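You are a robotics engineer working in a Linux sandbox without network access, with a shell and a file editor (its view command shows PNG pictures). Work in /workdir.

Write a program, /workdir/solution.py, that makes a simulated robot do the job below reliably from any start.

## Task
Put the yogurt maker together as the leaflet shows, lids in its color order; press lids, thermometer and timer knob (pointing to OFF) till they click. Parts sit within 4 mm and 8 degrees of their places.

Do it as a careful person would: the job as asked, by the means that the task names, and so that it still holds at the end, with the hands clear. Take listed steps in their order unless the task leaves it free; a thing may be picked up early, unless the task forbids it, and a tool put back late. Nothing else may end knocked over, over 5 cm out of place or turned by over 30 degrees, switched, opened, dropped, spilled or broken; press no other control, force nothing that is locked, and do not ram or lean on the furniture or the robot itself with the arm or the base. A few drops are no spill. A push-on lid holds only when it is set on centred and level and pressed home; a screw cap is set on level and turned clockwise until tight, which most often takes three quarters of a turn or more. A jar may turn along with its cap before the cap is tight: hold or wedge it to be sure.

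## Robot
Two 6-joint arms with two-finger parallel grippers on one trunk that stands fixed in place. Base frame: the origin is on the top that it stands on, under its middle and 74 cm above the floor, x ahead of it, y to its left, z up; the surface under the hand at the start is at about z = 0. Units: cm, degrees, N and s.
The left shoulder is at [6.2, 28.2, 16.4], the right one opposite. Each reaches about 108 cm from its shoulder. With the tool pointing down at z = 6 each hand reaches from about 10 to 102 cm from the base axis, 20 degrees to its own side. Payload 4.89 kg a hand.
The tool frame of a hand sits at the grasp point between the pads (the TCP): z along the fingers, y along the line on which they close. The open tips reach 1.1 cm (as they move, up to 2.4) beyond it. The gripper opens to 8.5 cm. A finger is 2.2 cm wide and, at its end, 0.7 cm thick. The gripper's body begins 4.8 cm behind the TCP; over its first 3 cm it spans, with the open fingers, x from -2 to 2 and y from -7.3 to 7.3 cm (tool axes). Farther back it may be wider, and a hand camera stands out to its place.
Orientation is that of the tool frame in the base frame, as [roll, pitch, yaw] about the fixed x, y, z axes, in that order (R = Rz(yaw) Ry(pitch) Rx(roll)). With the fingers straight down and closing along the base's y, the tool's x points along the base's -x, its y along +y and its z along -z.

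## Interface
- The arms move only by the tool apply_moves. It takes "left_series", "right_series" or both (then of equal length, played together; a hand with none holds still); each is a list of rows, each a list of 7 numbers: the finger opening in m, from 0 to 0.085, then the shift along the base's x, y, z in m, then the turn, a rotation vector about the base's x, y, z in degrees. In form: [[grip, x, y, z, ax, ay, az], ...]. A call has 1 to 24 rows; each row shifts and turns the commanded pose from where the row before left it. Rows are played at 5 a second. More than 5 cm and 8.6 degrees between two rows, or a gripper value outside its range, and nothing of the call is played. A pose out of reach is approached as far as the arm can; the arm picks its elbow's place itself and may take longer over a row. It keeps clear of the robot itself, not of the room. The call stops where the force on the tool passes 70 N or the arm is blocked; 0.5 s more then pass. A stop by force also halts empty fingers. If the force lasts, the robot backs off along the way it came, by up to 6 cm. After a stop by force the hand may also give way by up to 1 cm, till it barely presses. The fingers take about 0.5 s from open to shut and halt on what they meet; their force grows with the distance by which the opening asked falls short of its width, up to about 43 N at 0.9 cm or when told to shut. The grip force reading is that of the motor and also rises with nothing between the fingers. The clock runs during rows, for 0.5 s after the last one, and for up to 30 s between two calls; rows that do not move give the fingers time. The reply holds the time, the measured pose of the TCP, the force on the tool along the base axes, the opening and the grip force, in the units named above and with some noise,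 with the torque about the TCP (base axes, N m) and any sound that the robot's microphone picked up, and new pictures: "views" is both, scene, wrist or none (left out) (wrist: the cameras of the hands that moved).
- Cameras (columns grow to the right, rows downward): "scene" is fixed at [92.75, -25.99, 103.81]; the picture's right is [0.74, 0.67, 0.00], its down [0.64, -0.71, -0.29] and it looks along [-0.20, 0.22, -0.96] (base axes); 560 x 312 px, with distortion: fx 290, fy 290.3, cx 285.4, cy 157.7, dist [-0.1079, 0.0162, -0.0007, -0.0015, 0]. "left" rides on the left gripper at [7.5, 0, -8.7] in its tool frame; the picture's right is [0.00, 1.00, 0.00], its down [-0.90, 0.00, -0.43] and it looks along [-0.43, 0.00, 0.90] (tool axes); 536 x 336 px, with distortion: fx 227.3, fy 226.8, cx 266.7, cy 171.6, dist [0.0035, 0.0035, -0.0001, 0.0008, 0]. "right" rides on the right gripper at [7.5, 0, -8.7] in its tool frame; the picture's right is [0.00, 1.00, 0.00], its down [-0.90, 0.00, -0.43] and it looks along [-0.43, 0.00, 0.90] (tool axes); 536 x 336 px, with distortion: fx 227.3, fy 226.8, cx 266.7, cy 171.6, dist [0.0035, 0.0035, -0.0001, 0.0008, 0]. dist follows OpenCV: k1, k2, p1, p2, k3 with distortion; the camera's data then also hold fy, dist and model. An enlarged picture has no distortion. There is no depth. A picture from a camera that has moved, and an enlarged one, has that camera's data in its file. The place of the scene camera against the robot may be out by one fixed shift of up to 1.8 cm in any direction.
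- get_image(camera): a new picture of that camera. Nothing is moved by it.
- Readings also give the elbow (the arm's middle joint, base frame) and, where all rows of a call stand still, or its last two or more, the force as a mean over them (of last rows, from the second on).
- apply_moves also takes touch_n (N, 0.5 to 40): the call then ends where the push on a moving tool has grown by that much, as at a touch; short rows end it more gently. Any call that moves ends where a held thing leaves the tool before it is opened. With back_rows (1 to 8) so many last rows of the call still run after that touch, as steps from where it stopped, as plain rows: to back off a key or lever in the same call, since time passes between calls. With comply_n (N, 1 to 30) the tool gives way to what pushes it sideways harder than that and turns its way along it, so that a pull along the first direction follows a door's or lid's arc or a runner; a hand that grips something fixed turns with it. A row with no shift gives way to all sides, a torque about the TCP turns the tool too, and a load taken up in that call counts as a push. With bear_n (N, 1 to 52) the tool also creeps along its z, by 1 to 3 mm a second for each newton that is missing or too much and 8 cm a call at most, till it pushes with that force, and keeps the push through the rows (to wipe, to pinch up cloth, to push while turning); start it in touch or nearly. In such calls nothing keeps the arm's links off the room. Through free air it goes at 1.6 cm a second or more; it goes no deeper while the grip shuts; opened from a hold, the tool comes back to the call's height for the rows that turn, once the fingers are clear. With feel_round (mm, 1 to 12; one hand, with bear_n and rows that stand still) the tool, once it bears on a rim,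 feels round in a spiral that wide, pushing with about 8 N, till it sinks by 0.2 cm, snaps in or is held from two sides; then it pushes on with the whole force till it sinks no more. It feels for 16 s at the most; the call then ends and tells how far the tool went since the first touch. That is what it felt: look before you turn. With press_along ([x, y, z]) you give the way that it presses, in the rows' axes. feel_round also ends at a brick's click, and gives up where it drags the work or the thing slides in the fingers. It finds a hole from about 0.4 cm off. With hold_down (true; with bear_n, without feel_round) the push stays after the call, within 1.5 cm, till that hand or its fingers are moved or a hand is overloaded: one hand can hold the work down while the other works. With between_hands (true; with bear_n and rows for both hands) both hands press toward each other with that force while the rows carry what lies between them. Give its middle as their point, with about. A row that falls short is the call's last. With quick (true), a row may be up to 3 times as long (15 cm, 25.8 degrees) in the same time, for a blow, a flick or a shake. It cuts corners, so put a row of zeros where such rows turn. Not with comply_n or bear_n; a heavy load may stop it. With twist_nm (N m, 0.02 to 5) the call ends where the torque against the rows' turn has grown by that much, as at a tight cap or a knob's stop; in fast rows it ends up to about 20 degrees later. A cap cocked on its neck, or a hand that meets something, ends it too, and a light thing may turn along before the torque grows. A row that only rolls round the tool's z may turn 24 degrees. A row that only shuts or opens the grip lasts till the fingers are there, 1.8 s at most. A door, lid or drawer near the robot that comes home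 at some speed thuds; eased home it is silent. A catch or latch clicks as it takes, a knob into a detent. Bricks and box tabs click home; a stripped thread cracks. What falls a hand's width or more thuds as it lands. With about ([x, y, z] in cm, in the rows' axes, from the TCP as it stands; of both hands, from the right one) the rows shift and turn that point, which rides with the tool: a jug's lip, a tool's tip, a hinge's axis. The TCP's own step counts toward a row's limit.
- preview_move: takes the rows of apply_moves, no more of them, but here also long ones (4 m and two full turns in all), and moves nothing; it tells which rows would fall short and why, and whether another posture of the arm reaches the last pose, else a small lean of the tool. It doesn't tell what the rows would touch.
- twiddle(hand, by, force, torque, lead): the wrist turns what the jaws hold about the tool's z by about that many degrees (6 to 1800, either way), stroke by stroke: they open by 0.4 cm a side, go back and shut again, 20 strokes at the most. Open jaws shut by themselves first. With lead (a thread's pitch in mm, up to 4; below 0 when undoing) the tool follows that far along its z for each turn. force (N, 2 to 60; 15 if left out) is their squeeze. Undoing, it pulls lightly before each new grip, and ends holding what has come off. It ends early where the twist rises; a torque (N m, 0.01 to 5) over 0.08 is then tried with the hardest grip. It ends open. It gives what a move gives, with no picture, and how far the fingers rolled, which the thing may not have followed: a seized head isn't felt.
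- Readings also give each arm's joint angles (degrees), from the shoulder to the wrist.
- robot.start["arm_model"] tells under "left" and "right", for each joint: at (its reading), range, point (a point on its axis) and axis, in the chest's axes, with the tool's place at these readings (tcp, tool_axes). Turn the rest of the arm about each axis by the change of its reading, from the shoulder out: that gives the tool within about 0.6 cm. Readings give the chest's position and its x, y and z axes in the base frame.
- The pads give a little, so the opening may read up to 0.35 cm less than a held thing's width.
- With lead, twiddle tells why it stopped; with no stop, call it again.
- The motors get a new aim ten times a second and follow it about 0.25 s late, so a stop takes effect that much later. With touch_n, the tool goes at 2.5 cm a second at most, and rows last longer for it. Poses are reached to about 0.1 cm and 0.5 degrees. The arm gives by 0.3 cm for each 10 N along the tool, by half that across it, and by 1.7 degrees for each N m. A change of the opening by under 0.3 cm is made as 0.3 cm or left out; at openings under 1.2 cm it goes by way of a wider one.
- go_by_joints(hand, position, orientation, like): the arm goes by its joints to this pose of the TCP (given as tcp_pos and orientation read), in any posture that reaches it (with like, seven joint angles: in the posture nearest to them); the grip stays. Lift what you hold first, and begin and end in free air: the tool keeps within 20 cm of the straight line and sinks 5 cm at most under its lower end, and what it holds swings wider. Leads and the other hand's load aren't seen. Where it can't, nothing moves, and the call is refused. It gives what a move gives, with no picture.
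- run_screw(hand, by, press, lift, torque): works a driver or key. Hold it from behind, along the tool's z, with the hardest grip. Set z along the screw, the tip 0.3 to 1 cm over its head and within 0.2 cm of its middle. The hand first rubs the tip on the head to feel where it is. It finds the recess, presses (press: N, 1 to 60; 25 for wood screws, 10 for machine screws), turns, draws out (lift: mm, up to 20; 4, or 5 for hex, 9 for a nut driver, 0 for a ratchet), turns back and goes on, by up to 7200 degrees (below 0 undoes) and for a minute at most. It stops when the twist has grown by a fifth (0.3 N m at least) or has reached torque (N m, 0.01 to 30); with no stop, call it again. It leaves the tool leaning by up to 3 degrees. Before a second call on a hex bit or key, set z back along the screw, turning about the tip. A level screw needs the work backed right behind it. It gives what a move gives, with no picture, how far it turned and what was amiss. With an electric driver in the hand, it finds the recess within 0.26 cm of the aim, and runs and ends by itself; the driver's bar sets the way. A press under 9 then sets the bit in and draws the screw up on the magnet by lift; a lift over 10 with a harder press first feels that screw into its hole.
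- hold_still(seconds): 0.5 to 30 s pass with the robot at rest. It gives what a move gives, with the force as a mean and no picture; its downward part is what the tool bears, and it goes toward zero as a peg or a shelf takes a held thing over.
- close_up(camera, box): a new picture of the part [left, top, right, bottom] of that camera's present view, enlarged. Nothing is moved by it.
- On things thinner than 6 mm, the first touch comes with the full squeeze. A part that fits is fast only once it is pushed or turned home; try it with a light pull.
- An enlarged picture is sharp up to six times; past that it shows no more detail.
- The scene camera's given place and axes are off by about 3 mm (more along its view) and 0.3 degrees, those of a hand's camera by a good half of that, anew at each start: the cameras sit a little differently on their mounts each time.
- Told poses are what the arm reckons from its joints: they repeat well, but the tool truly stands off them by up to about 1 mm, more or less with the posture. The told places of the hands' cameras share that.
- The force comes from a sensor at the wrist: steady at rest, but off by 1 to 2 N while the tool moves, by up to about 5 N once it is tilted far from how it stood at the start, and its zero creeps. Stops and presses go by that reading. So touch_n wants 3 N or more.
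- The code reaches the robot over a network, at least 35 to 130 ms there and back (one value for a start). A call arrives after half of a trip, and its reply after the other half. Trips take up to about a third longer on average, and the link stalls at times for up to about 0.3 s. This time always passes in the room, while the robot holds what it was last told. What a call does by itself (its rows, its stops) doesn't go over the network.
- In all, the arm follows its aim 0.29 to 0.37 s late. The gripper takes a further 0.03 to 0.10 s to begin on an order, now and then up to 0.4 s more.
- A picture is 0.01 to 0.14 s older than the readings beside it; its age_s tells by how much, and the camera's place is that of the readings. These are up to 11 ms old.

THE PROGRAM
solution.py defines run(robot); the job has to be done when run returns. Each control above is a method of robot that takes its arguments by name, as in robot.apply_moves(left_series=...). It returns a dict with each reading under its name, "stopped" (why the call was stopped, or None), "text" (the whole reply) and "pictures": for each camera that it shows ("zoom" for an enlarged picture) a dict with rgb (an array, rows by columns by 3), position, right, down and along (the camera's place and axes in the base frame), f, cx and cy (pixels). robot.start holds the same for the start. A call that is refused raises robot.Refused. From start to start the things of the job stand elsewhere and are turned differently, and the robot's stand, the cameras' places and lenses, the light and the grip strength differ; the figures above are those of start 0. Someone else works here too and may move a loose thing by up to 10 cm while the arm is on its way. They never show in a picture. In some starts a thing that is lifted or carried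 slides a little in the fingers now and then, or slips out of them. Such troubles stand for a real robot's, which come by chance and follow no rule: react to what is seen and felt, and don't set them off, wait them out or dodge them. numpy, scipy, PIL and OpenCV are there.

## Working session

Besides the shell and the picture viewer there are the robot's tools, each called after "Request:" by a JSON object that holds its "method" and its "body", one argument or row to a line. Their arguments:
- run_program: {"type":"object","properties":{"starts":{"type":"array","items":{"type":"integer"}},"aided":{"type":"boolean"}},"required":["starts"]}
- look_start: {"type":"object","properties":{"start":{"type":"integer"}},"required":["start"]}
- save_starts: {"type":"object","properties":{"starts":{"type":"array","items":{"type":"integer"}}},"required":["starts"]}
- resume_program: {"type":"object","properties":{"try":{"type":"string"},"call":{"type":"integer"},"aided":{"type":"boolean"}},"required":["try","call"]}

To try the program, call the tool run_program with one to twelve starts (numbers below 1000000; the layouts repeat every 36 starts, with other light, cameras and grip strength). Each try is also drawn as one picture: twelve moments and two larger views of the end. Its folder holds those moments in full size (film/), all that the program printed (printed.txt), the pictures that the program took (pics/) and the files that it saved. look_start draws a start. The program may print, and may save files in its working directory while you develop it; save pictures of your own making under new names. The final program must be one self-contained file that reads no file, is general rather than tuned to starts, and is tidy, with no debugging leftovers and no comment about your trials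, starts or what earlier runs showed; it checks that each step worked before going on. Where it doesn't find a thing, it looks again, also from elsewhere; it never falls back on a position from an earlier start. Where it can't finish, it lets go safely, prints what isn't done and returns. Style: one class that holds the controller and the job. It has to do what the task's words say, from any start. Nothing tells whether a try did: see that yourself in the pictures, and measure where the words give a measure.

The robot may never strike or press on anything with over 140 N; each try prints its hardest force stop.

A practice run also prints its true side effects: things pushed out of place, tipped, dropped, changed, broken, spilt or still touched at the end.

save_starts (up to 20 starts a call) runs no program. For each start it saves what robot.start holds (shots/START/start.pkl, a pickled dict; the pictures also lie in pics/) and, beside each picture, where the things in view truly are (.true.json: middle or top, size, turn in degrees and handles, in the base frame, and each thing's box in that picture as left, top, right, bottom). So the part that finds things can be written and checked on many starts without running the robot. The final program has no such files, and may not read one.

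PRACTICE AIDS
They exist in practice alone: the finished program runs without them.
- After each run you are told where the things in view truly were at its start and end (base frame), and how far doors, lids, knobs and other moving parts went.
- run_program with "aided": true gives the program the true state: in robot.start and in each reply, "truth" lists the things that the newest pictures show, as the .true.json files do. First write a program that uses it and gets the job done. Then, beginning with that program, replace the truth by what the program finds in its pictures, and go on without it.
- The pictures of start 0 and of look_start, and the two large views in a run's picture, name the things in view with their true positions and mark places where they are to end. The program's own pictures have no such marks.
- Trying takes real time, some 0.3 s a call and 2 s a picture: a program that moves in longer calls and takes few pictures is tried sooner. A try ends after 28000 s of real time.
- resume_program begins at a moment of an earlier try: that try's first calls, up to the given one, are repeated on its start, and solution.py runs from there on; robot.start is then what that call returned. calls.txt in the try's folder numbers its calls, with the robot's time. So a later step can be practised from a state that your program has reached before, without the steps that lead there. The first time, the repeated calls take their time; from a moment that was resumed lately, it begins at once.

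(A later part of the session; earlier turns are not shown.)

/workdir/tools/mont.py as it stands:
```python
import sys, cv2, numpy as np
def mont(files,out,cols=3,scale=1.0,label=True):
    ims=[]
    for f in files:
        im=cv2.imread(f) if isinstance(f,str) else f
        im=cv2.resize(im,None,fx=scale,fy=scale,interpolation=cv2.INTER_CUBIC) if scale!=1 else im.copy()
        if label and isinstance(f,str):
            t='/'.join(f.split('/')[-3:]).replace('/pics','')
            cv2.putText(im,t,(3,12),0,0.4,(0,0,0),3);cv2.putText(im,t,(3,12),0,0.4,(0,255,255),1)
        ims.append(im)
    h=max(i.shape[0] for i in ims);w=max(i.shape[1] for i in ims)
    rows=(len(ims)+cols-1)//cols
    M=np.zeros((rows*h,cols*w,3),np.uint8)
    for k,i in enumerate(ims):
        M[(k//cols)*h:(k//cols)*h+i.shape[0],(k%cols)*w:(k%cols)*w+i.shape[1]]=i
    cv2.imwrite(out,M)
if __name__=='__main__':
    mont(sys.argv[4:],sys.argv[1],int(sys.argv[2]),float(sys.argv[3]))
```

```bash
cd /workdir && cat src/30_shapes.py src/40_sight.py
```

```text
    # ---------------------------------------------------------------- shapes

    @staticmethod
    def ring(radius, z, centre=(0, 0), count=40):
        """Points, tangents and outward directions of a level circle."""
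        a = (np.arange(count) + 0.5) * 2 * np.pi / count
        out = np.stack([np.cos(a), np.sin(a), 0 * a], 1)
        return np.array([*centre, z]) + radius * out, np.cross(UP, out), out

    @staticmethod
    def line(start, end, out, spacing):
        start, end = np.array(start, float), np.array(end, float)
        length = np.linalg.norm(end - start)
        count = max(1, int(round(length / spacing)))
        points = start + np.outer((np.arange(count) + 0.5) / count, end - start)
        return points, np.tile((end - start) / length, (count, 1)), np.tile(out, (count, 1))

    def oblong(self, x0, x1, y0, y1, z, spacing, corner=0.2):
        sides = [self.line((x0 + corner, y, z), (x1 - corner, y, z), (0.0, s, 0.0), spacing)
                 for y, s in ((y0, -1), (y1, 1))]
        sides += [self.line((x, y0 + corner, z), (x, y1 - corner, z), (s, 0.0, 0.0), spacing)
                  for x, s in ((x0, -1), (x1, 1))]
        return tuple(np.concatenate(a) for a in zip(*sides))

    @staticmethod
    def wall_shown(curve, eye):
        return np.einsum("ij,ij->i", curve[2], eye - curve[0]) > 0

    @staticmethod
    def only(curve, keep):
        return tuple(a[keep] for a in curve)

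    def skirt(self, curve, eye, depth):
        """The outline of a wall that hangs from a curve: its foot where it faces the eye."""
        return curve[0] - np.outer(self.wall_shown(curve, eye) * depth, UP), curve[1], curve[2]

    def flanks(self, radius, z0, z1, eye, centre=(0, 0), spacing=0.25):
        """The two straight outlines of an upright cylinder."""
        d = eye[:2] - centre
        swing = np.arccos(min(1.0, radius / max(np.linalg.norm(d), 1e-6)))
        sides = []
        for a in np.arctan2(d[1], d[0]) + np.array([-swing, swing]):
            out = np.array([np.cos(a), np.sin(a), 0.0])
            foot = np.array([*centre, 0.0]) + radius * out
            sides.append(self.line(foot + z0 * UP, foot + z1 * UP, out, spacing))
        both = tuple(np.concatenate(a) for a in zip(*sides))
        return self.only(both, np.full(len(both[0]), np.linalg.norm(d) > 0.2 * abs(eye[2] - z1)))

    def drum(self, radius, z0, z1, eye, centre=(0, 0), count=40, fillet=0.0, face=False):
        """The outline of an upright cylinder with rounded edges; with face, all of an end that is in view."""
        curves = [self.flanks(radius, z0 + fillet, z1 - fillet, eye, centre)]
        for z, sign in ((z0, -1), (z1, 1)):
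            end, in_view = self.ring(radius - fillet, z - sign * fillet, centre, count), sign * (eye[2] - z) > 0
            points, tangents, outs = self.only(end, self.wall_shown(end, eye) != in_view)
            normals = np.cross(tangents, eye - points) * np.sign(eye[2] - z)
            curves.append((points + fillet * normals / np.linalg.norm(normals, axis=1, keepdims=True), tangents, outs))
            if face and in_view:
                edge = self.ring(radius - 0.3 * fillet, z - 0.3 * sign * fillet, centre, count)
                curves.append(self.only(edge, self.wall_shown(edge, eye)))
        return tuple(np.concatenate(a) for a in zip(*curves))

    def outline(self, kind, eye, fine=True):
        """The edges of a part as seen from an eye in its frame: points, tangents, outsides, tints."""
        if kind == "base":
            inner = self.oblong(-11.6, 11.6, -8.1, 8.1, RIM_Z, 0.8, 0.8)
            curves = [(self.skirt(self.oblong(-11.99, 11.99, -8.49, 8.49, RIM_Z, 0.8, 0.4), eye, 0.7), "green"),
                      (self.skirt((inner[0], inner[1], -inner[2]), eye, 0.55), "green")]
            hidden = -8.5 - max(0.0, eye[1] + 8.5) * (RIM_Z - PANEL_Z) / (eye[2] - RIM_Z) - 0.2
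            for (x0, y0, x1, y1), out, tint in PANEL_EDGES:
                edge = self.line((x0, y0, PANEL_Z - 0.02), (x1, y1, PANEL_Z - 0.02), (*out, 0.0), 0.45)
                curves.append((self.only(edge, edge[0][:, 1] < hidden), tint))
        elif kind == "shaft":
            curves = [(self.ring(PIN_R, SHAFT_H, count=24), "any")]
        elif kind == "rack":
            rims = [self.ring(HOLE_R, PLATE_H, hole, 28) for hole in HOLES]
            rims = [(p, t, -o) for p, t, o in rims] + [self.oblong(-10.6, 10.6, -7.1, 7.1, PLATE_H, 0.7)]
            curves = [(self.skirt(c, eye, PLATE_T), "any") for c in rims]
        elif kind == "knob":
            curves = [(self.drum(KNOB_R, 0, KNOB_H, eye, count=60, fillet=0.25), "dark"),
                      (self.oblong(0.075, 1.31, -0.156, 0.156, KNOB_H - 0.01, 0.06, 0.08), "light")]
        elif kind == "jar":
            points, tangents, outs = self.ring(MOUTH_R, JAR_H, count=50)
            sideways = np.cross(tangents, eye - points)
            sideways /= np.linalg.norm(sideways, axis=1, keepdims=True)
            curves = [((points + side * LIP_R * sideways, tangents, side * sideways), "any") for side in (1, -1)]
            walls = (self.drum(JAR_R, 0, 5.2, eye, count=60, fillet=0.38),
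                     self.drum(HOLLOW_R, BOTTOM_T, 5.2, eye, fillet=0.32))
            curves += [(self.only(wall, (wall[0][:, 2] < top) & fine), "any") for wall, top in zip(walls, (4.5, 2.0))]
        elif kind in LIDS:
            face = self.ring(LID_R - 0.074, LID_H + 0.03, count=60)
            curves = [(self.drum(LID_R, 0, LID_H, eye, count=60, fillet=0.05), LIDS[kind]),
                      (self.only(face, self.wall_shown(face, eye)), "light")]
        elif kind == "cover":
            curves = [(self.drum(HANDLE_R, COVER_H - 0.15, HANDLE_H, eye, fillet=0.2), "green"),
                      (self.drum(GROMMET_R, COVER_H, GROMMET_H, eye, (GROMMET_X, 0)), "dark")]
        elif kind == "holder":
            curves = [(self.flanks(HOLDER_R, 0.6, HOLDER_H - 0.3, eye), "dark"),
                      (self.ring(BORE_R, HOLDER_H, count=16), "dark"),
                      (self.ring(HOLDER_R, HOLDER_H, count=20), "any")]
        elif kind == "grommet":
            curves = [(self.drum(GROMMET_R, COVER_H - GROMMET_H, 0, eye), "dark")]
        elif kind == "dial":
            tick = self.oblong(1.065, 1.38, -0.045, 0.045, 0.0, 0.08, 0.02)
            curves = [(tuple(a @ turn("z", angle).T for a in tick), "dark") for angle in np.arange(-45, 226, 22.5)]
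            curves.append((self.ring(0.16, 0.074, count=16), "dark"))
        else:
            stem = self.flanks(STEM_R, -HEAD_H - STEM_L + 0.3, -HEAD_H - 0.1, eye, spacing=0.2)
            if eye[2] > -HEAD_H:
                behind = (-HEAD_H - stem[0][:, 2]) / (eye[2] - stem[0][:, 2]) * np.linalg.norm(eye[:2])
                stem = self.only(stem, behind > HEAD_R + 0.2)
            curves = [(self.drum(HEAD_R, -HEAD_H, 0, eye, fillet=0.1, face=True), "any"), (stem, "any")]
        points, tangents, outs = (np.concatenate([c[k] for c, _ in curves]) for k in range(3))
        return points, tangents, outs, np.concatenate([np.full(len(c[0]), t, object) for c, t in curves])

    def patches(self, kind, lying):
        """Places on a part that show (+1) or lack (-1) a colour, in groups of equal weight."""
        def disc(radius, z, centre=(0, 0)):
            return np.concatenate([self.ring(radius * k, z, centre, n)[0] for k, n in ((0.35, 3), (0.75, 8))])

        def round_(radius, z, centre=(0, 0)):
            return self.ring(radius, z, centre, 12)[0]

        if kind == "base":
            groups = [(self.oblong(-11.8, 11.8, -8.3, 8.3, RIM_Z, 2.5)[0], "green", 1),
                      (self.oblong(-10.6, 10.6, -7.1, 7.1, RIM_Z, 4)[0], "green", -1),
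                      (self.line((3, -11.6, PANEL_Z), (11, -11.6, PANEL_Z), UP, 1.5)[0], "green", 1)]
            return groups + [(self.line((a, -11.65, PANEL_Z), (b, -11.65, PANEL_Z), UP, 0.9)[0], colour, 1)
                             for colour, (a, b) in LABELS.items()]
        if kind == "rack":
            plate = [(x, y, PLATE_H) for x in (-10, -3.6, 3.6, 10) for y in (-6.4, -3.9, 3.9, 6.4)]
            plate += [(x, 0, PLATE_H) for x in (-9.5, -7.2, 0, 7.2, 9.5)]
            holes = np.concatenate([self.ring(1.7, PLATE_H, hole, 4)[0] for hole in HOLES])
            return [(np.array(plate), "hole", -1), (holes, "hole", 1)]
        if kind == "knob":
            return [(disc(KNOB_R, KNOB_H), "dark", 1), (round_(KNOB_R + 1.0, KNOB_H), "dark", -1),
                    (self.line((0.3, 0, KNOB_H), (1.3, 0, KNOB_H), UP, 0.25)[0], "line", 1)]
        if kind == "jar" and lying:
            inside = [(0, y, z) for y in (-1.5, -0.5, 0.5, 1.5) for z in (0.8, 2.4, 4.0, 5.6)]
            beside = [(0, y, z) for y in (-3.4, 3.4) for z in (0.5, 2.0, 3.5, 5.0, 6.5)]
            beyond = [(0, y, z) for y in (-1.5, 0, 1.5) for z in (-2.0, JAR_H + 2.0)]
            return [(inside, "glass", 1), (beside + beyond, "glass", -1)]
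        if kind == "jar":
            return [(self.ring(MOUTH_R, JAR_H, count=28)[0], "line", 1),
                    (self.ring(MOUTH_R, JAR_H, count=20)[0], "line", 1), (round_(1.4, JAR_H), "line", -1)]
        if kind in LIDS:
            return [(disc(LID_R, LID_H), LIDS[kind], 1), (round_(LID_R - 0.35, LID_H), LIDS[kind], 1),
                    (round_(LID_R + 0.9, LID_H), LIDS[kind], -1)]
        if kind == "cover":
            return [(disc(HANDLE_R, HANDLE_H), "green", 1), (round_(HANDLE_R + 1.6, HANDLE_H), "green", -1),
                    (self.ring(0.62, GROMMET_H, (GROMMET_X, 0), 8)[0], "dark", 1),
                    (round_(GROMMET_R + 0.8, GROMMET_H, (GROMMET_X, 0)), "dark", -1)]
        if kind == "holder":
            return [(self.ring(0.08, HOLDER_H, count=3)[0], "spot", 1), (round_(0.56, HOLDER_H), "spot", -1)]
        return [(np.concatenate([self.ring(0.9, -HEAD_H / 2, count=6)[0], [-2 * UP]]), "busy", 1)]

    # ---------------------------------------------------------------- seeing

    def make_view(self, hand, picture, tool, gap):
        """A picture with its camera, the tool's pose and a mask of what the fingers leave free."""
        axes = np.stack([picture["right"], picture["down"], picture["along"]], 1)
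        view = SimpleNamespace(
            hand=hand, rgb=np.asarray(picture["rgb"], np.float32), tool=tool, gap=gap,
            told=frame(picture["position"], Rotation.from_matrix(axes).as_matrix()),
            focal=np.array([picture["f"], picture.get("fy", picture["f"])]),
            centre=np.array([picture["cx"], picture["cy"]]), dist=picture.get("dist"))
        view.pose = view.told @ self.mount[hand]
        view.free = np.zeros(view.rgb.shape[:2], np.uint8)
        view.free[2:-2, 2:-2] = 1
        tip, half = tip_reach(gap), gap / 2
        for side in (-1, 1):
            for x, y0, y1, z0, z1 in ((1.2, half - 0.1, half + 0.85, tip - 4, tip + 0.1),
                                      (1.0, half, half + 1.35, tip - 4, tip - 0.8),
                                      (1.8, half - 0.1, half + 3.4, -5.2, tip - 3.9), (1.8, 0, 8, -7, -5)):
                self.hide(view, carry(tool, [(a, side * b, c) for a in (-x, x) for b in (y0, y1) for c in (z0, z1)]))
        return view

    def hide(self, view, points):
        """Marks the picture as not to be trusted within the hull of some points."""
        pixels = np.clip(self.project(view, points), -4000, 4000).astype(np.int32)
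        cv2.fillConvexPoly(view.free, cv2.convexHull(pixels), 0)

    @staticmethod
    def project(view, points, pose=None):
        pose = view.pose if pose is None else pose
        local = (points - pose[:3, 3]) @ pose[:3, :3]
        flat = local[..., :2] / np.maximum(local[..., 2:], 0.5)
        if view.dist is not None:
            k1, k2, p1, p2 = view.dist[:4]
            x, y = np.clip(flat[..., 0], -3, 3), np.clip(flat[..., 1], -3, 3)
            r2 = x * x + y * y
            gain = 1 + k1 * r2 + k2 * r2 * r2
            flat = np.stack([x * gain + 2 * p1 * x * y + p2 * (r2 + 2 * x * x),
                             y * gain + 2 * p2 * x * y + p1 * (r2 + 2 * y * y)], -1)
        return flat * view.focal + view.centre

    @staticmethod
    def sample(image, pixels):
        pixels = np.asarray(pixels, np.float32)
        flat = pixels.reshape(len(pixels), -1, 2)
        values = cv2.remap(image, flat[..., 0], flat[..., 1], cv2.INTER_LINEAR, borderMode=cv2.BORDER_REPLICATE)
        return values.reshape(pixels.shape[:-1] + image.shape[2:])

    def plan_view(self, view, place, xs, ys):
        """The picture laid out on the x-y plane of a pose, and where it can be trusted."""
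        points = carry(place, np.stack([*np.meshgrid(xs, ys), np.zeros((len(ys), len(xs)))], -1))
        pixels = self.project(view, points)
        ratio = view.focal[0] * (xs[1] - xs[0]) / abs((view.pose[:3, 3] - place[:3, 3]) @ place[:3, 2])
        rgb = cv2.GaussianBlur(view.rgb, (0, 0), 0.4 * ratio) if ratio > 1.5 else view.rgb
        return self.sample(rgb, pixels), self.sample(view.free, pixels).astype(np.float32)

    @staticmethod
    def cue(name, rgb, cell):
        """How much each cell of a plan view shows a colour or a kind of mark, from 0 to 1."""
        log = np.log(cv2.GaussianBlur(rgb, (0, 0), 0.6) + 8)
        a, b, level = log[..., 0] - log[..., 1], log[..., 2] - log[..., 1], log.mean(2)
        if name == "green":
            return ramp(-a - b, 0.06, 0.13) * ramp(b - a, -0.3, -0.18)
        if name == "red":
            return ramp(a + b, 0.06, 0.18) * ramp(a, 0.1, 0.2)
        if name == "blue":
            return ramp(b - a, 0.13, 0.24)
        if name == "yellow":
            return ramp(a - b, 0.15, 0.28) * ramp(-0.5 * b - a, -0.02, 0.04)
        if name == "busy":
            return ramp(np.sqrt(np.abs(cv2.cornerMinEigenVal(level, int(1.6 / cell)))), 0.0, 0.055)
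        if name == "glass":
            grey = np.clip(60 * level - 90, 0, 255).astype(np.uint8)
            return ramp(level - (cv2.medianBlur(grey, 2 * int(5.5 / cell) + 1) / np.float32(60) + 1.5), 0.02, 0.12)
        if name in ("cos", "sin"):
            gx, gy = cv2.Sobel(log, -1, 1, 0) / 8, cv2.Sobel(log, -1, 0, 1) / 8
            power = (gx * gx + gy * gy).mean(2) + 0.018 ** 2
            field = (gx * gx - gy * gy if name == "cos" else 2 * gx * gy).mean(2) / power
            return cv2.GaussianBlur(field, (0, 0), 0.7)
        width, operation, low, high = {"line": (0.8, cv2.MORPH_TOPHAT, 0.04, 0.16),
                                       "spot": (1.0, cv2.MORPH_BLACKHAT, 0.15, 0.5),
                                       "hole": (6.5, cv2.MORPH_BLACKHAT, 0.1, 0.3),
                                       "dark": (4.6, cv2.MORPH_BLACKHAT, 0.25, 0.55)}[name]
        size = 2 * int(round(width / cell / 2)) + 1
        kernel = cv2.getStructuringElement(cv2.MORPH_ELLIPSE if size < 15 else cv2.MORPH_RECT, (size, size))
        return ramp(cv2.morphologyEx(level, operation, kernel), low, high)

    def search(self, views, kind, stances, centre, reach, count=1, spacing=2.0):
        """The best matches of a part about a centre, as (score, pose); stances give height and rotation."""
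        cell, rim = (0.25, 20) if kind in ("base", "rack") else (0.125, 9 if kind in ("cover", "jar") else 6)
        inner, pad = int(reach / cell), int(rim / cell)
        size, steps = 2 * inner + 1, np.arange(-inner - pad, inner + pad + 1) * cell
        plans, layers = {}, {}

        def layer(k, level, name):
            if (k, level) not in plans:
                plans[k, level] = self.plan_view(views[k], frame((*centre[:2], level * 0.2)), steps, steps)
            if (k, level, name) not in layers:
                rgb, free = plans[k, level]
                values = self.cue(name, rgb, cell)
                if name in ("cos", "sin"):
                    layers[k, level, name] = values * cv2.erode(free, np.ones((5, 5)))
                else:
                    layers[k, level, name] = (2 * values - 1) * free
            return layers[k, level, name]

        def add(total, k, point, name, weight):
            column, row = np.round(point[:2] / cell).astype(int) + pad
            window = layer(k, int(round(point[2] / 0.2)), name)[row:row + size, column:column + size]
            total += np.float32(weight) * window

        best, which = np.full((size, size), -9, np.float32), np.zeros((size, size), int)
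        for index, stance in enumerate(stances):
            total, groups = np.zeros((size, size), np.float32), self.patches(kind, tipped(stance))
            for k, view in enumerate(views):
                for points, name, sign in groups:
                    for point in carry(stance, points):
                        add(total, k, point, name, sign / len(points))
                eye = view.pose[:3, 3] - (*centre[:2], 0)
                points, tangents = self.outline(kind, carry(inverse(stance), eye), fine=tipped(stance))[:2]
                pick = np.linspace(0, len(points) - 1, 40 if cell < 0.2 else 70).astype(int)
                for point, tangent in zip(carry(stance, points[pick]), tangents[pick] @ stance[:3, :3].T):
                    flat = tangent[:2] - tangent[2] * (eye - point)[:2] / (eye - point)[2]
                    angle = 2 * np.arctan2(flat[1], flat[0])
                    add(total, k, point, "cos", -np.cos(angle) / len(pick))
                    add(total, k, point, "sin", -np.sin(angle) / len(pick))
            total /= len(views) * (len(groups) + 1)
            which[total > best] = index
            best = np.maximum(best, total)
        found = []
        for _ in range(count):
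            row, column = np.unravel_index(np.argmax(best), best.shape)
            shift = (centre[0] + (column - inner) * cell, centre[1] + (row - inner) * cell, 0)
            found.append((float(best[row, column]), frame(shift) @ stances[which[row, column]]))
            cv2.circle(best, (int(column), int(row)), int(spacing / cell), -9, -1)
        return found

    def paled(self, view, before, place, steps):
        """A plan view of where a picture is paler than an earlier one (over 0) or has kept its colour (under 0)."""
        (now, free), (old, was_free) = (self.plan_view(v, place, steps, steps) for v in (view, before))
        now, old = (np.log(cv2.GaussianBlur(rgb, (0, 0), 1.0) + 8) for rgb in (now, old))
        trusted, near = free * was_free > 0, np.ones((3, 3))
        old -= np.median(old[old.min(2) >= np.percentile(old.min(2), 90)], 0)
        now -= np.median((now - old)[trusted], 0)
        colour = cv2.erode(np.ptp(old, axis=2), near)
        loss = np.maximum(colour - np.ptp(now, axis=2), 0.35 * (now.min(2) - cv2.dilate(old.min(2), near)))
        pale = ramp(loss, 0.015, 0.05)
        return (pale - 0.3 * (1 - pale) * ramp(colour, 0.03, 0.1)) * trusted

    def trace(self, view, kind, pose, reach):
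        """Looks for the part's edges in a picture, within a reach (cm) of where a pose puts them."""
        points, tangents, outs, tints = self.outline(kind, carry(inverse(pose), view.pose[:3, 3]))
        pixels = self.project(view, carry(pose, points))
        along = self.project(view, carry(pose, points + 0.01 * tangents)) - pixels
        outward = self.project(view, carry(pose, points + 0.01 * outs)) - pixels
        along /= np.linalg.norm(along, axis=1, keepdims=True) + 1e-9
        across = along[:, ::-1] * (1, -1)
        across *= np.where(np.sum(across * outward, 1, keepdims=True) < 0, -1, 1)
        scale = view.focal[0] / np.linalg.norm(carry(pose, points.mean(0)) - view.pose[:3, 3])
        span = max(reach * scale, 1.5)
        offsets = np.arange(-int(2 * span + 6), int(2 * span + 6) + 1) * 0.5
        grid = (pixels[:, None, None] + offsets[None, :, None, None] * across[:, None, None]
                + np.array([-1.2, 0, 1.2])[None, None, :, None] * along[:, None, None])
        profiles = self.sample(view.rgb, grid).mean(2)
        free = cv2.erode(self.sample(view.free, grid[:, :, 1]), np.ones((1, 5))) > 0
        if kind in LIDS:
            coloured = tints == LIDS[kind]
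            profiles[coloured] *= 130 / (profiles[coloured].mean(2, keepdims=True) + 15)
        slope = -2 * gaussian_filter1d(profiles, 1.8, 1, order=1)
        response = np.where((tints == "any")[:, None], np.sqrt(np.mean(slope ** 2, 2)),
                            np.einsum("nsc,nc->ns", slope, np.array([TINT[t] for t in tints], np.float32)))
        response = np.maximum(response, 0)
        peak = np.zeros_like(free)
        peak[:, 1:-1] = (response[:, 1:-1] > response[:, :-2]) & (response[:, 1:-1] >= response[:, 2:])
        peak &= free & (np.abs(offsets) <= span)
        merit = np.sqrt(response) * peak * np.exp(-0.7 * (offsets / span) ** 2)
        rows, k = np.arange(len(points)), np.clip(np.argmax(merit, 1), 1, len(offsets) - 2)
        before, top, after = (response[rows, k + d] for d in (-1, 0, 1))
        offset = offsets[k] + 0.25 * (after - before) / np.maximum(2 * top - before - after, 1e-6)
        seen = free[:, np.abs(offsets) <= 1].all(1)
        trust = ramp(top, 1.0, 3.5) * (merit[rows, k] > 0) * seen
        offset = np.where(trust > 0, offset, 0)
        return SimpleNamespace(points=points, pixels=pixels, across=across, offset=offset, trust=trust, seen=seen,
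                               scale=scale, support=peak * ramp(response, 0.7, 12.0) ** 0.5)

    def vote(self, views, kind, pose, freedom, axes):
        """The pose, within some freedom of a given one, whose edges find the most support in some pictures."""
        points = self.outline(kind, carry(inverse(pose), views[0].pose[:3, 3]))[0]
        size = np.linalg.norm(points - points.mean(0), axis=1).max()
        loose = np.array(freedom) > 0
        trials = np.random.default_rng(0).uniform(-1, 1, (min(20000, 300 * 3 ** loose.sum()), 6)).astype(np.float32)
        for share in (1.0, 0.3):
            limit, pivot = share * np.array(freedom), carry(pose, points.mean(0))
            probes = [nudged(pose, 0.1 * step, axes, pivot) for step in np.diag(limit)]
            score = -0.01 * share * len(views) * (trials ** 2 @ loose)
            for view in views:
                t = self.trace(view, kind, pose, np.linalg.norm(limit[:3]) + size * np.radians(limit[3:].max()))
                moved = np.array([self.project(view, carry(probe, t.points)) for probe in probes])
                slopes = np.sum((moved - t.pixels) * t.across, 2).astype(np.float32) / 0.1
                blur = max(1.5, 2.4 * np.mean(np.linalg.norm(slopes, axis=0)) / len(trials) ** (1 / loose.sum()))
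                support = np.minimum(gaussian_filter1d(t.support, blur, 1) * blur * 2.5, 1)
                width = support.shape[1]
                columns = np.clip(np.rint(2 * trials @ slopes).astype(int) + width // 2, 0, width - 1)
                score += support[np.arange(len(support)), columns].mean(1)
            pose = nudged(pose, limit * trials[np.argmax(score)], axes, pivot)
        return pose

    def refine(self, views, kind, start, freedom, axes=np.eye(3), mount=False):
        """Fits a part's pose to its edges in some pictures, and on request the camera's mount too.

        freedom limits the shift along and the turn about each of the axes. The result holds the
        pose, the share of the outline that is in view and the share of that which was found.
        """
        spread = np.array([*freedom, *[0.17 * mount] * 6], float)
        loose = spread > 0
        if not mount:
            start = self.vote(views, kind, start, freedom, axes)
        pivot = carry(start, self.outline(kind, carry(inverse(start), views[0].pose[:3, 3]))[0].mean(0))

        def unpack(x):
            full = np.zeros(12)
            full[loose] = x * spread[loose]
            return nudged(start, full[:6], axes, pivot), nudged(np.eye(4), full[6:], np.eye(3), np.zeros(3))

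        def misfit(x):
            pose, camera = unpack(x)
            errors = []
            for view, t in zip(views, traces):
                pixels = self.project(view, carry(pose, t.points), view.told @ camera if mount else None)
                error = (np.sum((pixels - t.pixels) * t.across, 1) - t.offset) / (0.25 * reach * t.scale + 0.15)
                errors.append(t.trust * np.sign(error) * np.sqrt(np.log1p(error * error)))
            return np.concatenate(errors + [0.5 * x])

        x = np.zeros(loose.sum())
        for reach in (0.8, 0.8, 0.5, 0.5, 0.3, 0.15, 0.1, 0) if mount else (0.09, 0.09, 0):
            pose, camera = unpack(x)
            if mount:
                for view in views:
                    view.pose = view.told @ camera
            traces = [self.trace(view, kind, pose, reach or 0.1) for view in views]
            if reach:
                x = least_squares(misfit, x, method="lm", xtol=1e-4, ftol=1e-5, max_nfev=300).x
        seen = np.concatenate([t.seen for t in traces])
        hits = np.concatenate([t.trust * (np.abs(t.offset) < max(1.0, 0.05 * t.scale)) for t in traces])
        return SimpleNamespace(pose=pose, mount=camera, seen=seen.mean(), match=hits.sum() / max(seen.sum(), 1))
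```

```bash
cd /workdir && for s in 54 120 156; do a=$(ls runs/047_start$s/film/*.png | head -1); b=$(ls runs/047_start$s/film/*.png | tail -1); echo $a $b; done | xargs python3 tools/mont.py /tmp/m.png 2 1.5; ls runs/047_start54/pics | head; cat runs/047_start54/printed.txt | head -30
```

```text
000_left.json
000_left.png
000_right.json
000_right.png
000_scene.json
000_scene.png
002_left.json
002_left.png
004_right.json
004_right.png
```

View /tmp/m.png

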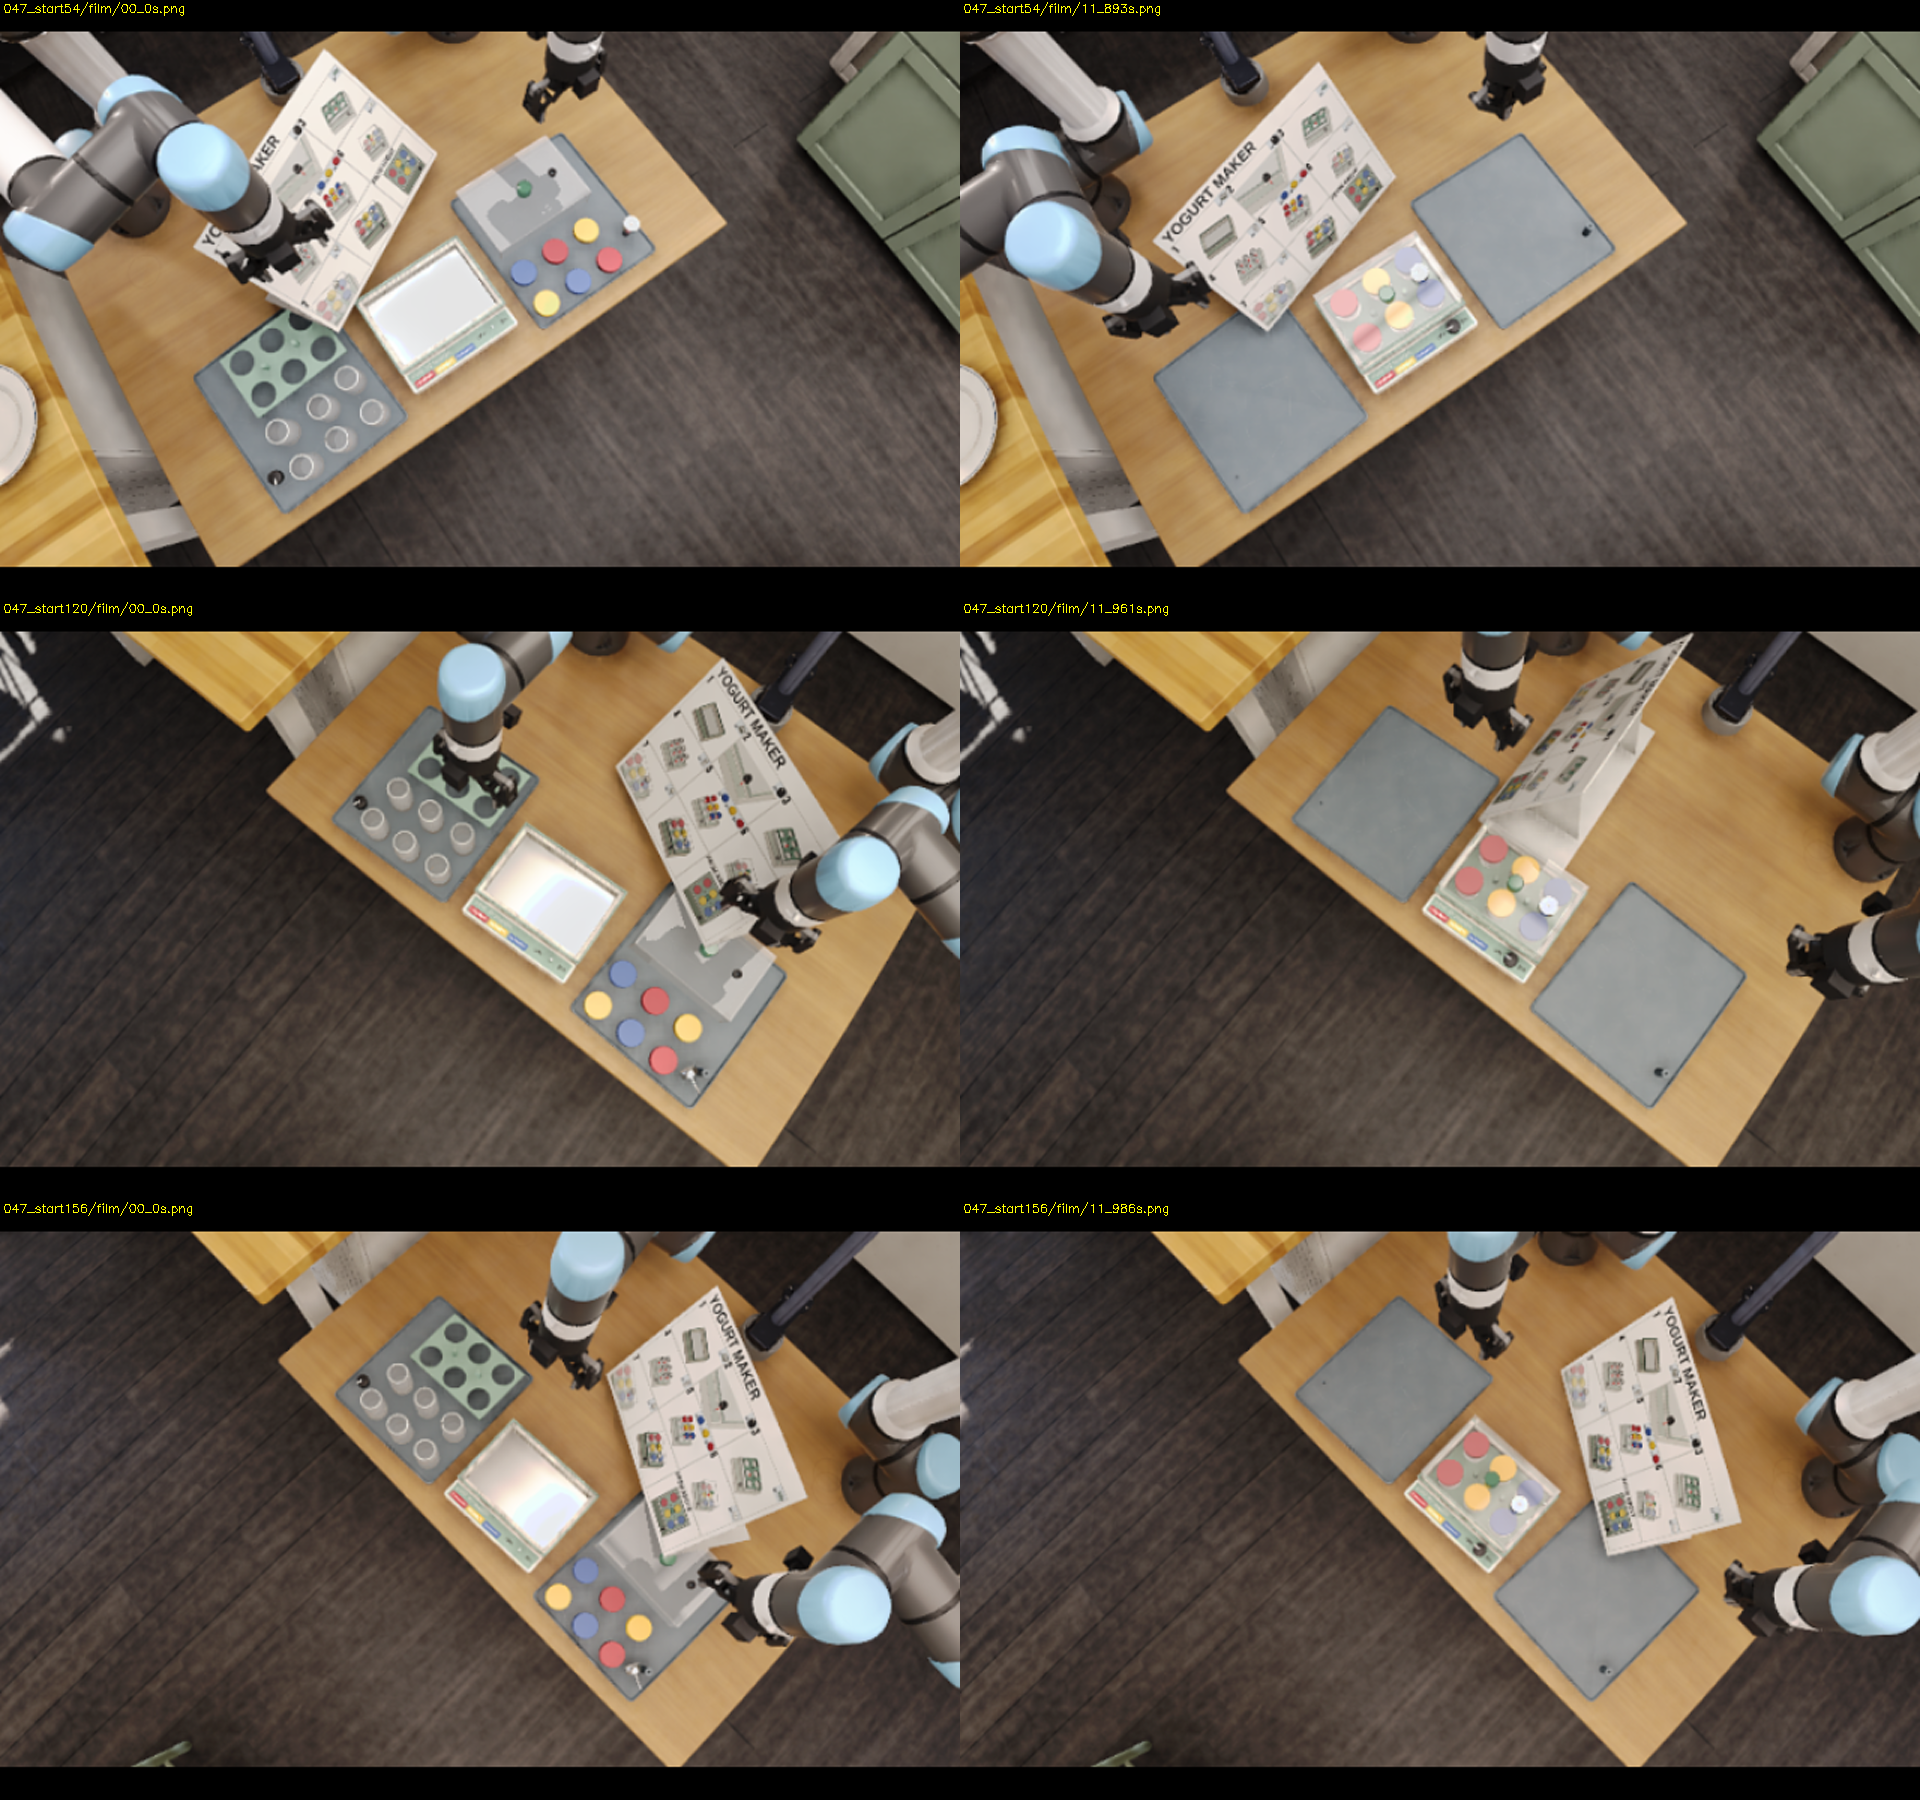

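```bash
cd /workdir && python3 tools/mont.py /tmp/m.png 3 1.0 runs/047_start120/film/*.png; cat runs/047_start120/printed.txt | tail -30; tail -60 runs/047_start120/log.txt; cat dev/hook.py
```

```text
  #127 c540 search-puzzle_out thermometer at [73.42 27.72  2.2 ] yaw -114.3 tilt 90.0 m0.61 s0.00 err [-0.55 -0.8  -0.  ] yaw 90.7 truetilt 90
  #127 c540 puzzle_out thermometer at [73.82 28.68  2.2 ] yaw -114.5 tilt 90.0 m0.65 s1.00 err [-0.14  0.15 -0.  ] yaw 90.5 truetilt 90
  #127 c540 puzzle_out thermometer at [73.83 28.67  2.23] yaw 64.9 tilt 91.2 m0.75 s1.00 err [-0.08  0.12  0.08] yaw -90.1 truetilt 90
  #127 c540 puzzle_out thermometer at [73.82 28.68  2.2 ] yaw -116.1 tilt 90.0 m0.67 s1.00 err [-0.08  0.12 -0.  ] yaw 88.9 truetilt 90
  #127 c540 puzzle_out thermometer at [73.82 28.68  2.22] yaw 62.9 tilt 91.1 m0.72 s1.00 err [-0.15  0.16  0.07] yaw -92.1 truetilt 90
TAKE thermometer c540 t=806.7 yaw 64 lean 1 room 0.00
  #128 c543 take thermometer at [73.82 28.64  2.23] yaw 64.6 tilt 91.2 m0.81 s1.00 err [-0.11  0.1   0.08] yaw -90.4 truetilt 90
  #129 c551 take thermometer at [73.85 28.58  2.23] yaw 66.2 tilt 91.2 m0.69 s0.66 err [-0.14  0.07  0.08] yaw 85.2 truetilt 90
  gap 0.38 held [3.66 0.02 1.92]
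  c557 sink left 0.06 F [0.9, -0.8, -0.4] T [0.1, 0.1, 0.02]
  #132 c565 search-puzzle_out thermometer at [68.4  17.21  2.2 ] yaw 90.0 tilt 90.0 m0.77 s0.00 err [-0.1   0.11 -0.  ] yaw 91.0 truetilt 90
  #132 c565 search-puzzle_out thermometer at [68.53 16.21  1.  ] yaw -90.0 tilt 145.0 m0.68 s0.00 err [0.03 0.18 0.85] yaw -89.0 truetilt 90
  #132 c565 search-puzzle_out thermometer at [67.4  16.84  1.  ] yaw -60.0 tilt 145.0 m0.63 s0.00 err [-0.38  1.    0.85] yaw -59.0 truetilt 90
  #132 c565 search-puzzle_out thermometer at [67.53 15.84  1.  ] yaw 45.0 tilt 145.0 m0.62 s0.00 err [0.04 2.25 0.85] yaw 46.0 truetilt 90
  #132 c565 search-puzzle_out thermometer at [69.4  17.09  2.2 ] yaw 75.0 tilt 90.0 m0.61 s0.00 err [ 0.25  0.07 -0.  ] yaw 76.0 truetilt 90
  #132 c565 search-puzzle_out thermometer at [69.53 15.96  1.  ] yaw 180.0 tilt 145.0 m0.60 s0.00 err [-0.41  1.36  0.85] yaw -179.0 truetilt 90
  #132 c565 puzzle_out thermometer at [68.47 17.18  2.2 ] yaw 89.5 tilt 90.0 m0.72 s1.00 err [-0.05  0.08 -0.  ] yaw 90.5 truetilt 90
  #132 c565 puzzle_out thermometer at [68.48 17.16  2.29] yaw -92.6 tilt 90.2 m0.73 s1.00 err [-0.05  0.06  0.1 ] yaw -91.6 truetilt 90
TAKE thermometer c565 t=858.8 yaw 90 lean 45 room 3.85
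  #133 c569 take thermometer at [68.45 17.2   2.2 ] yaw 89.0 tilt 90.0 m0.79 s1.00 err [-0.1  0.1 -0. ] yaw 90.0 truetilt 90
  #134 c577 take thermometer at [68.46 17.18  2.2 ] yaw 88.4 tilt 90.0 m0.97 s0.74 err [-0.01  0.18 -0.  ] yaw 91.4 truetilt 90
  gap 3.39 held [-0.5   0.    0.91]
  #135 c581 check_load thermometer at [63.57 -4.84 19.95] yaw -89.6 tilt 0.2 m0.97 s0.74 err [ 0.06  0.15 -0.05] yaw 178.4 truetilt 0
  load [ 0.04 -0.01 -0.  ] [-0. -0. -0.] gap 3.39
  #136 c582 find_seat cover at [ 63.84 -11.77   5.04] yaw 92.9 tilt 0.0 m0.90 s0.91 err [-0.06  0.33 -0.01] yaw -0.1 truetilt 0
  #137 c583 find_seat grommet at [63.5  -4.59 11.04] yaw 92.9 tilt 0.0 m1.00 s1.00 
  #138 c586 check_load thermometer at [63.45 -4.6  16.7 ] yaw -89.6 tilt 0.2 m0.90 s0.74 err [ 0.05  0.2  -0.  ] yaw 178.4 truetilt 0
  load [-0.01 -0.01  0.  ] [-0. -0. -0.] gap 3.39
  c590 sink left 2.11 F [2.3, 0.5, -2.0] T [0.0, 0.16, -0.26]
  #141 c598 search-puzzle_out thermometer at [63.37 -4.59 14.41] yaw 92.9 tilt 0.0 m0.83 s0.00 err [-0.13  0.21  0.11] yaw 0.9 truetilt 1
  #141 c598 search-puzzle_out thermometer at [62.37 -4.71 14.41] yaw 92.9 tilt 0.0 m0.56 s0.00 err [-1.13  0.09  0.11] yaw 0.9 truetilt 1
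  #141 c598 search-puzzle_out thermometer at [63.5  -5.59 14.41] yaw 92.9 tilt 0.0 m0.56 s0.00 err [-0.   -0.79  0.11] yaw 0.9 truetilt 1
  #141 c598 search-puzzle_out thermometer at [62.62 -3.71 14.41] yaw 92.9 tilt 0.0 m0.55 s0.00 err [-0.88  1.09  0.11] yaw 0.9 truetilt 1
  #141 c598 search-puzzle_out thermometer at [63.87 -3.71 14.41] yaw 92.9 tilt 0.0 m0.53 s0.00 err [0.37 1.09 0.11] yaw 0.9 truetilt 1
  #141 c598 search-puzzle_out thermometer at [63.   -8.59  5.96] yaw 0.0 tilt 0.0 m0.51 s0.00 err [-0.5  -3.79 -8.34] yaw -92.0 truetilt 1
  #141 c598 puzzle_out thermometer at [63.46 -4.64 14.41] yaw 92.9 tilt 0.0 m0.60 s1.00 err [-0.04  0.16  0.11] yaw 0.9 truetilt 1
  #141 c598 puzzle_out dial at [63.43 -4.61 14.41] yaw 92.4 tilt 0.0 m0.95 s1.00 err [-0.07  0.19  0.11] yaw 0.4 truetilt 1
  #141 c598 puzzle_out dial at [63.43 -4.61 14.41] yaw 92.4 tilt 0.0 m0.95 s1.00 err [-0.07  0.19  0.11] yaw 0.4 truetilt 1
  #141 c598 puzzle_out thermometer at [63.45 -4.66 14.31] yaw 92.4 tilt 0.0 m0.72 s1.00 err [-0.05  0.14  0.01] yaw 0.4 truetilt 1
  #141 c598 puzzle_out dial at [63.43 -4.61 14.42] yaw 92.4 tilt 0.0 m0.95 s1.00 err [-0.07  0.19  0.12] yaw 0.4 truetilt 1
  #141 c598 puzzle_out dial at [63.43 -4.61 14.42] yaw 92.4 tilt 0.0 m0.95 s1.00 err [-0.07  0.19  0.12] yaw 0.4 truetilt 1
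  #141 c598 puzzle_out thermometer at [63.56 -4.68 14.06] yaw -98.6 tilt 0.0 m0.57 s1.00 err [ 0.06  0.12 -0.24] yaw 169.4 truetilt 1
  #141 c598 puzzle_out dial at [63.43 -4.6  14.42] yaw 70.2 tilt 0.0 m0.89 s1.00 err [-0.07  0.2   0.12] yaw -21.8 truetilt 1
  #141 c598 puzzle_out dial at [63.43 -4.61 14.42] yaw 92.4 tilt 0.0 m0.95 s1.00 err [-0.07  0.19  0.12] yaw 0.4 truetilt 1
  c599 weigh -0.2
TAKE thermometer c599 t=919.2 yaw 2 lean 0 room 2.52
  #142 c602 take thermometer at [63.39 -4.64 14.41] yaw 92.4 tilt 0.0 m0.75 s1.00 err [-0.11  0.16  0.11] yaw 0.4 truetilt 1
  #142 c602 take dial at [63.37 -4.6  14.41] yaw 93.0 tilt 0.0 m1.00 s1.00 err [-0.13  0.2   0.11] yaw 1.0 truetilt 1
  #142 c602 take dial at [63.37 -4.6  14.41] yaw 93.0 tilt 0.0 m1.00 s1.00 err [-0.13  0.2   0.11] yaw 1.0 truetilt 1
  #143 c605 take thermometer at [63.45 -4.45 14.41] yaw 93.0 tilt 0.0 m0.73 s0.62 err [-0.05  0.25  0.11] yaw 1.0 truetilt 3
  #143 c605 take dial at [63.33 -4.51 14.41] yaw 93.8 tilt 0.0 m0.97 s0.99 err [-0.17  0.19  0.11] yaw 1.8 truetilt 3
  #143 c605 take dial at [63.33 -4.51 14.41] yaw 93.8 tilt 0.0 m0.97 s0.99 err [-0.17  0.19  0.11] yaw 1.8 truetilt 3
  gap 3.39 held [0.01 0.07 1.29]
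  #144 c609 put thermometer at [63.37 -4.52 14.41] yaw 93.7 tilt 0.0 m0.73 s1.00 err [-0.13  0.18  0.11] yaw 1.7 truetilt 3
  #144 c609 put dial at [63.4  -4.48 14.41] yaw 93.3 tilt 0.0 m0.99 s1.00 err [-0.1   0.22  0.11] yaw 1.3 truetilt 3
  #144 c609 put dial at [63.4  -4.48 14.41] yaw 93.3 tilt 0.0 m0.99 s1.00 err [-0.1   0.22  0.11] yaw 1.3 truetilt 3
  c612 feel in press left 0.65 F [0.4, -0.3, 0.5]
  HEARD 953.2 ['heard: snap']
  c627 press peak 13.6 dz -2.28 snapped True
DONE thermometer c627 t=955.5 in base [ 7.43 -0.02 12.13]


# ---- development hooks
import pickle, sys
np.set_printoptions(precision=2, suppress=True, linewidth=200)
NAMES = {"base": "maker base", "rack": "jar rack", "jar": "yogurt jar", "cover": "clear cover", "thermometer": "thermometer",
         "red lid": "red jar lid", "yellow lid": "yellow jar lid", "blue lid": "blue jar lid", "knob": "knob", "dial": "thermometer"}
LOG, VIEWS = [], {}
_print, _out = print, open("log.txt", "w")
def print(*a):
    _print(*a, file=_out, flush=True)
    if not str(a[0]).startswith(("  ", "TAKE", "DONE", "SLID", "SPIRAL")) and "it sank" not in str(a): _print(*a)
_Job = YogurtMakerJob
class YogurtMakerJob(_Job):
    def make_view(self, hand, picture, tool, gap):
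        v = super().make_view(hand, picture, tool, gap); v.picture = picture; v.truth = getattr(self.robot, "truth_now", None); v.index = getattr(self.robot, "shots", 0); v.mount = self.mount[hand]
        return v
    def note(self, what, kind, views, fit):
        v = views[-1]; e = ""
        c = carry(fit.pose, {"base": (0, -2.15, 2.85), "rack": (0, 0, 2.3), "jar": (0, 0, 3.4), "cover": (0, 0, 3.85), "thermometer": (0, 0, -2.5), "dial": (0, 0, -2.5), "knob": (0, 0, .8)}.get(kind, (0, 0, .62)))
        T = [t for t in (v.truth or []) if NAMES.get(kind, "?") in t["name"]]
        t = min(T, key=lambda t: np.linalg.norm(c - t["centre"])) if T else None
        if t: e = f"err {c - t['centre']} yaw {wrap(heading(fit.pose[:3, 0]) - t['yaw']):.1f} truetilt {t['tilt']}"
        print(f"  #{v.index} c{self.robot.calls} {what} {kind} at {fit.pose[:3, 3]} yaw {heading(fit.pose[:3, 0]):.1f} tilt {tilt(fit.pose):.1f} m{fit.match:.2f} s{fit.seen:.2f} {e}")
        LOG.append(dict(what=what, kind=kind, pose=fit.pose, match=fit.match, true=t, index=v.index,
                        views=[dict(hand=v.hand, picture=v.picture, tool=v.tool, gap=v.gap, free=np.packbits(v.free), pose=v.pose, truth=v.truth) for v in views]))
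    def refine(self, views, kind, *a, **k):
        fit = super().refine(views, kind, *a, **k); f = sys._getframe(1); who = f.f_code.co_name
        while who in ("measure", "examine", "explain", "<listcomp>", "<genexpr>", "<lambda>"): f = f.f_back; who = f.f_code.co_name
        if who != "puzzle_out" or fit.match > 0.5: self.note(who, kind, views, fit)
        if k.get("mount"): print("  mount", fit.mount[:3, 3], Rotation.from_matrix(fit.mount[:3, :3]).as_rotvec(degrees=True))
        return fit
    def search(self, views, kind, *a, **k):
        found = super().search(views, kind, *a, **k)
        for score, pose in found: self.note("search-" + sys._getframe(1).f_code.co_name, kind, views, SimpleNamespace(pose=pose, match=score, seen=0))
        return found
    def feel(self, *a, **k):
        left = super().feel(*a, **k); who = sys._getframe(1).f_code.co_name
        if who != "sink" and (left > 0.15 or who == "press"): print(f"  c{self.robot.calls} feel in {who} left {left:.2f} F {self.reply[self.hand + '_wrist_force']}")
        return left
    def weigh(self):
        w = super().weigh(); print(f'  c{self.robot.calls} weigh {w}'); return w
    def sink(self, *a):
        left = super().sink(*a); print(f"  c{self.robot.calls} sink left {left:.2f} F {self.reply[self.hand + '_wrist_force']} T {self.reply[self.hand + '_ft_torque']}"); return left
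    def press(self, part):
        z = part.pose[2, 3]; self.robot.peak = 0
        try: super().press(part)
        finally: print(f"  c{self.robot.calls} press peak {self.robot.peak} dz {part.pose[2, 3] - z:.2f} snapped {self.snapped}")
    def sight(self, part, *a):
        ok = super().sight(part, *a)
        if not ok: print(f"  NOT SIGHTED {part.kind} c{self.robot.calls}")
        return ok
    def take(self, part, tool, *a):
        print(f"TAKE {part.kind} c{self.robot.calls} t={self.reply['time_s']} yaw {self.yaw(tool):.0f} lean {180 - tilt(tool):.0f} room {self.clearance(tool, a[1], self.obstacles(part)):.2f}")
        super().take(part, tool, *a); print("  gap", self.gap(), "held", self.load.held[:3, 3])
    def check_load(self):
        old = self.load.held; super().check_load(); new = self.load.held; d = np.linalg.norm(new[:3, 3] - old[:3, 3])
        print(f"SLID {self.load.part.kind} c{self.robot.calls}" if d > 0.15 else "  load", new[:3, 3] - old[:3, 3], Rotation.from_matrix(new[:3, :3] @ old[:3, :3].T).as_rotvec(degrees=True), "gap", self.gap())
    def fit(self, *a):
        part = super().fit(*a); print(f"DONE {part.kind} c{self.robot.calls} t={self.reply['time_s']} in base {carry(inverse(self.base.pose), part.pose[:3, 3])}")
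        STATES[self.robot.calls] = pickle.dumps({k: v for k, v in self.__dict__.items() if k not in ("robot", "reply", "vantages", "bare")})
        return part
STATES = {}
class Spy:
    def __init__(self, robot): self.r = robot; self.start = robot.start; self.Refused = robot.Refused; self.shots = self.calls = self.peak = 0; self.truth_now = None; self.final = {}
    def __getattr__(self, name):
        f = getattr(self.r, name)
        def g(**k):
            self.calls += 1
            r = f(**k)
            if r.get("pictures"): self.shots += 1; self.truth_now = r.get("truth")
            self.peak = max([self.peak] + [r[h + "_wrist_force"][2] for h in SIDE if h + "_wrist_force" in r])
            heard = [l for l in r["text"].split("\n") if any(w in l.lower() for w in ("sound", "heard", "snap", "click", "thud", "crack"))]
            if heard: print("  HEARD" if heard == ["heard: snap"] else f"HEARD c{self.calls}", r.get("time_s"), heard)
            if k.get("feel_round"): print(f"SPIRAL c{self.calls}", [l for l in r["text"].split("\n") if not l.startswith(("left_", "right_", "chest", "time_s", "stops so far"))])
            if r.get("stopped") and "as much as was asked" not in r["stopped"]: print(f"STOP c{self.calls}", r.get("time_s"), r["stopped"])
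            return r
        return g
def run(robot):
    try:
        YogurtMakerJob(Spy(robot)).run()
    except Exception:
        import traceback; print("CRASH", traceback.format_exc()[-700:])
    finally:
        pickle.dump(LOG, open("log.pkl", "wb")); pickle.dump(STATES, open("states.pkl", "wb"))
```

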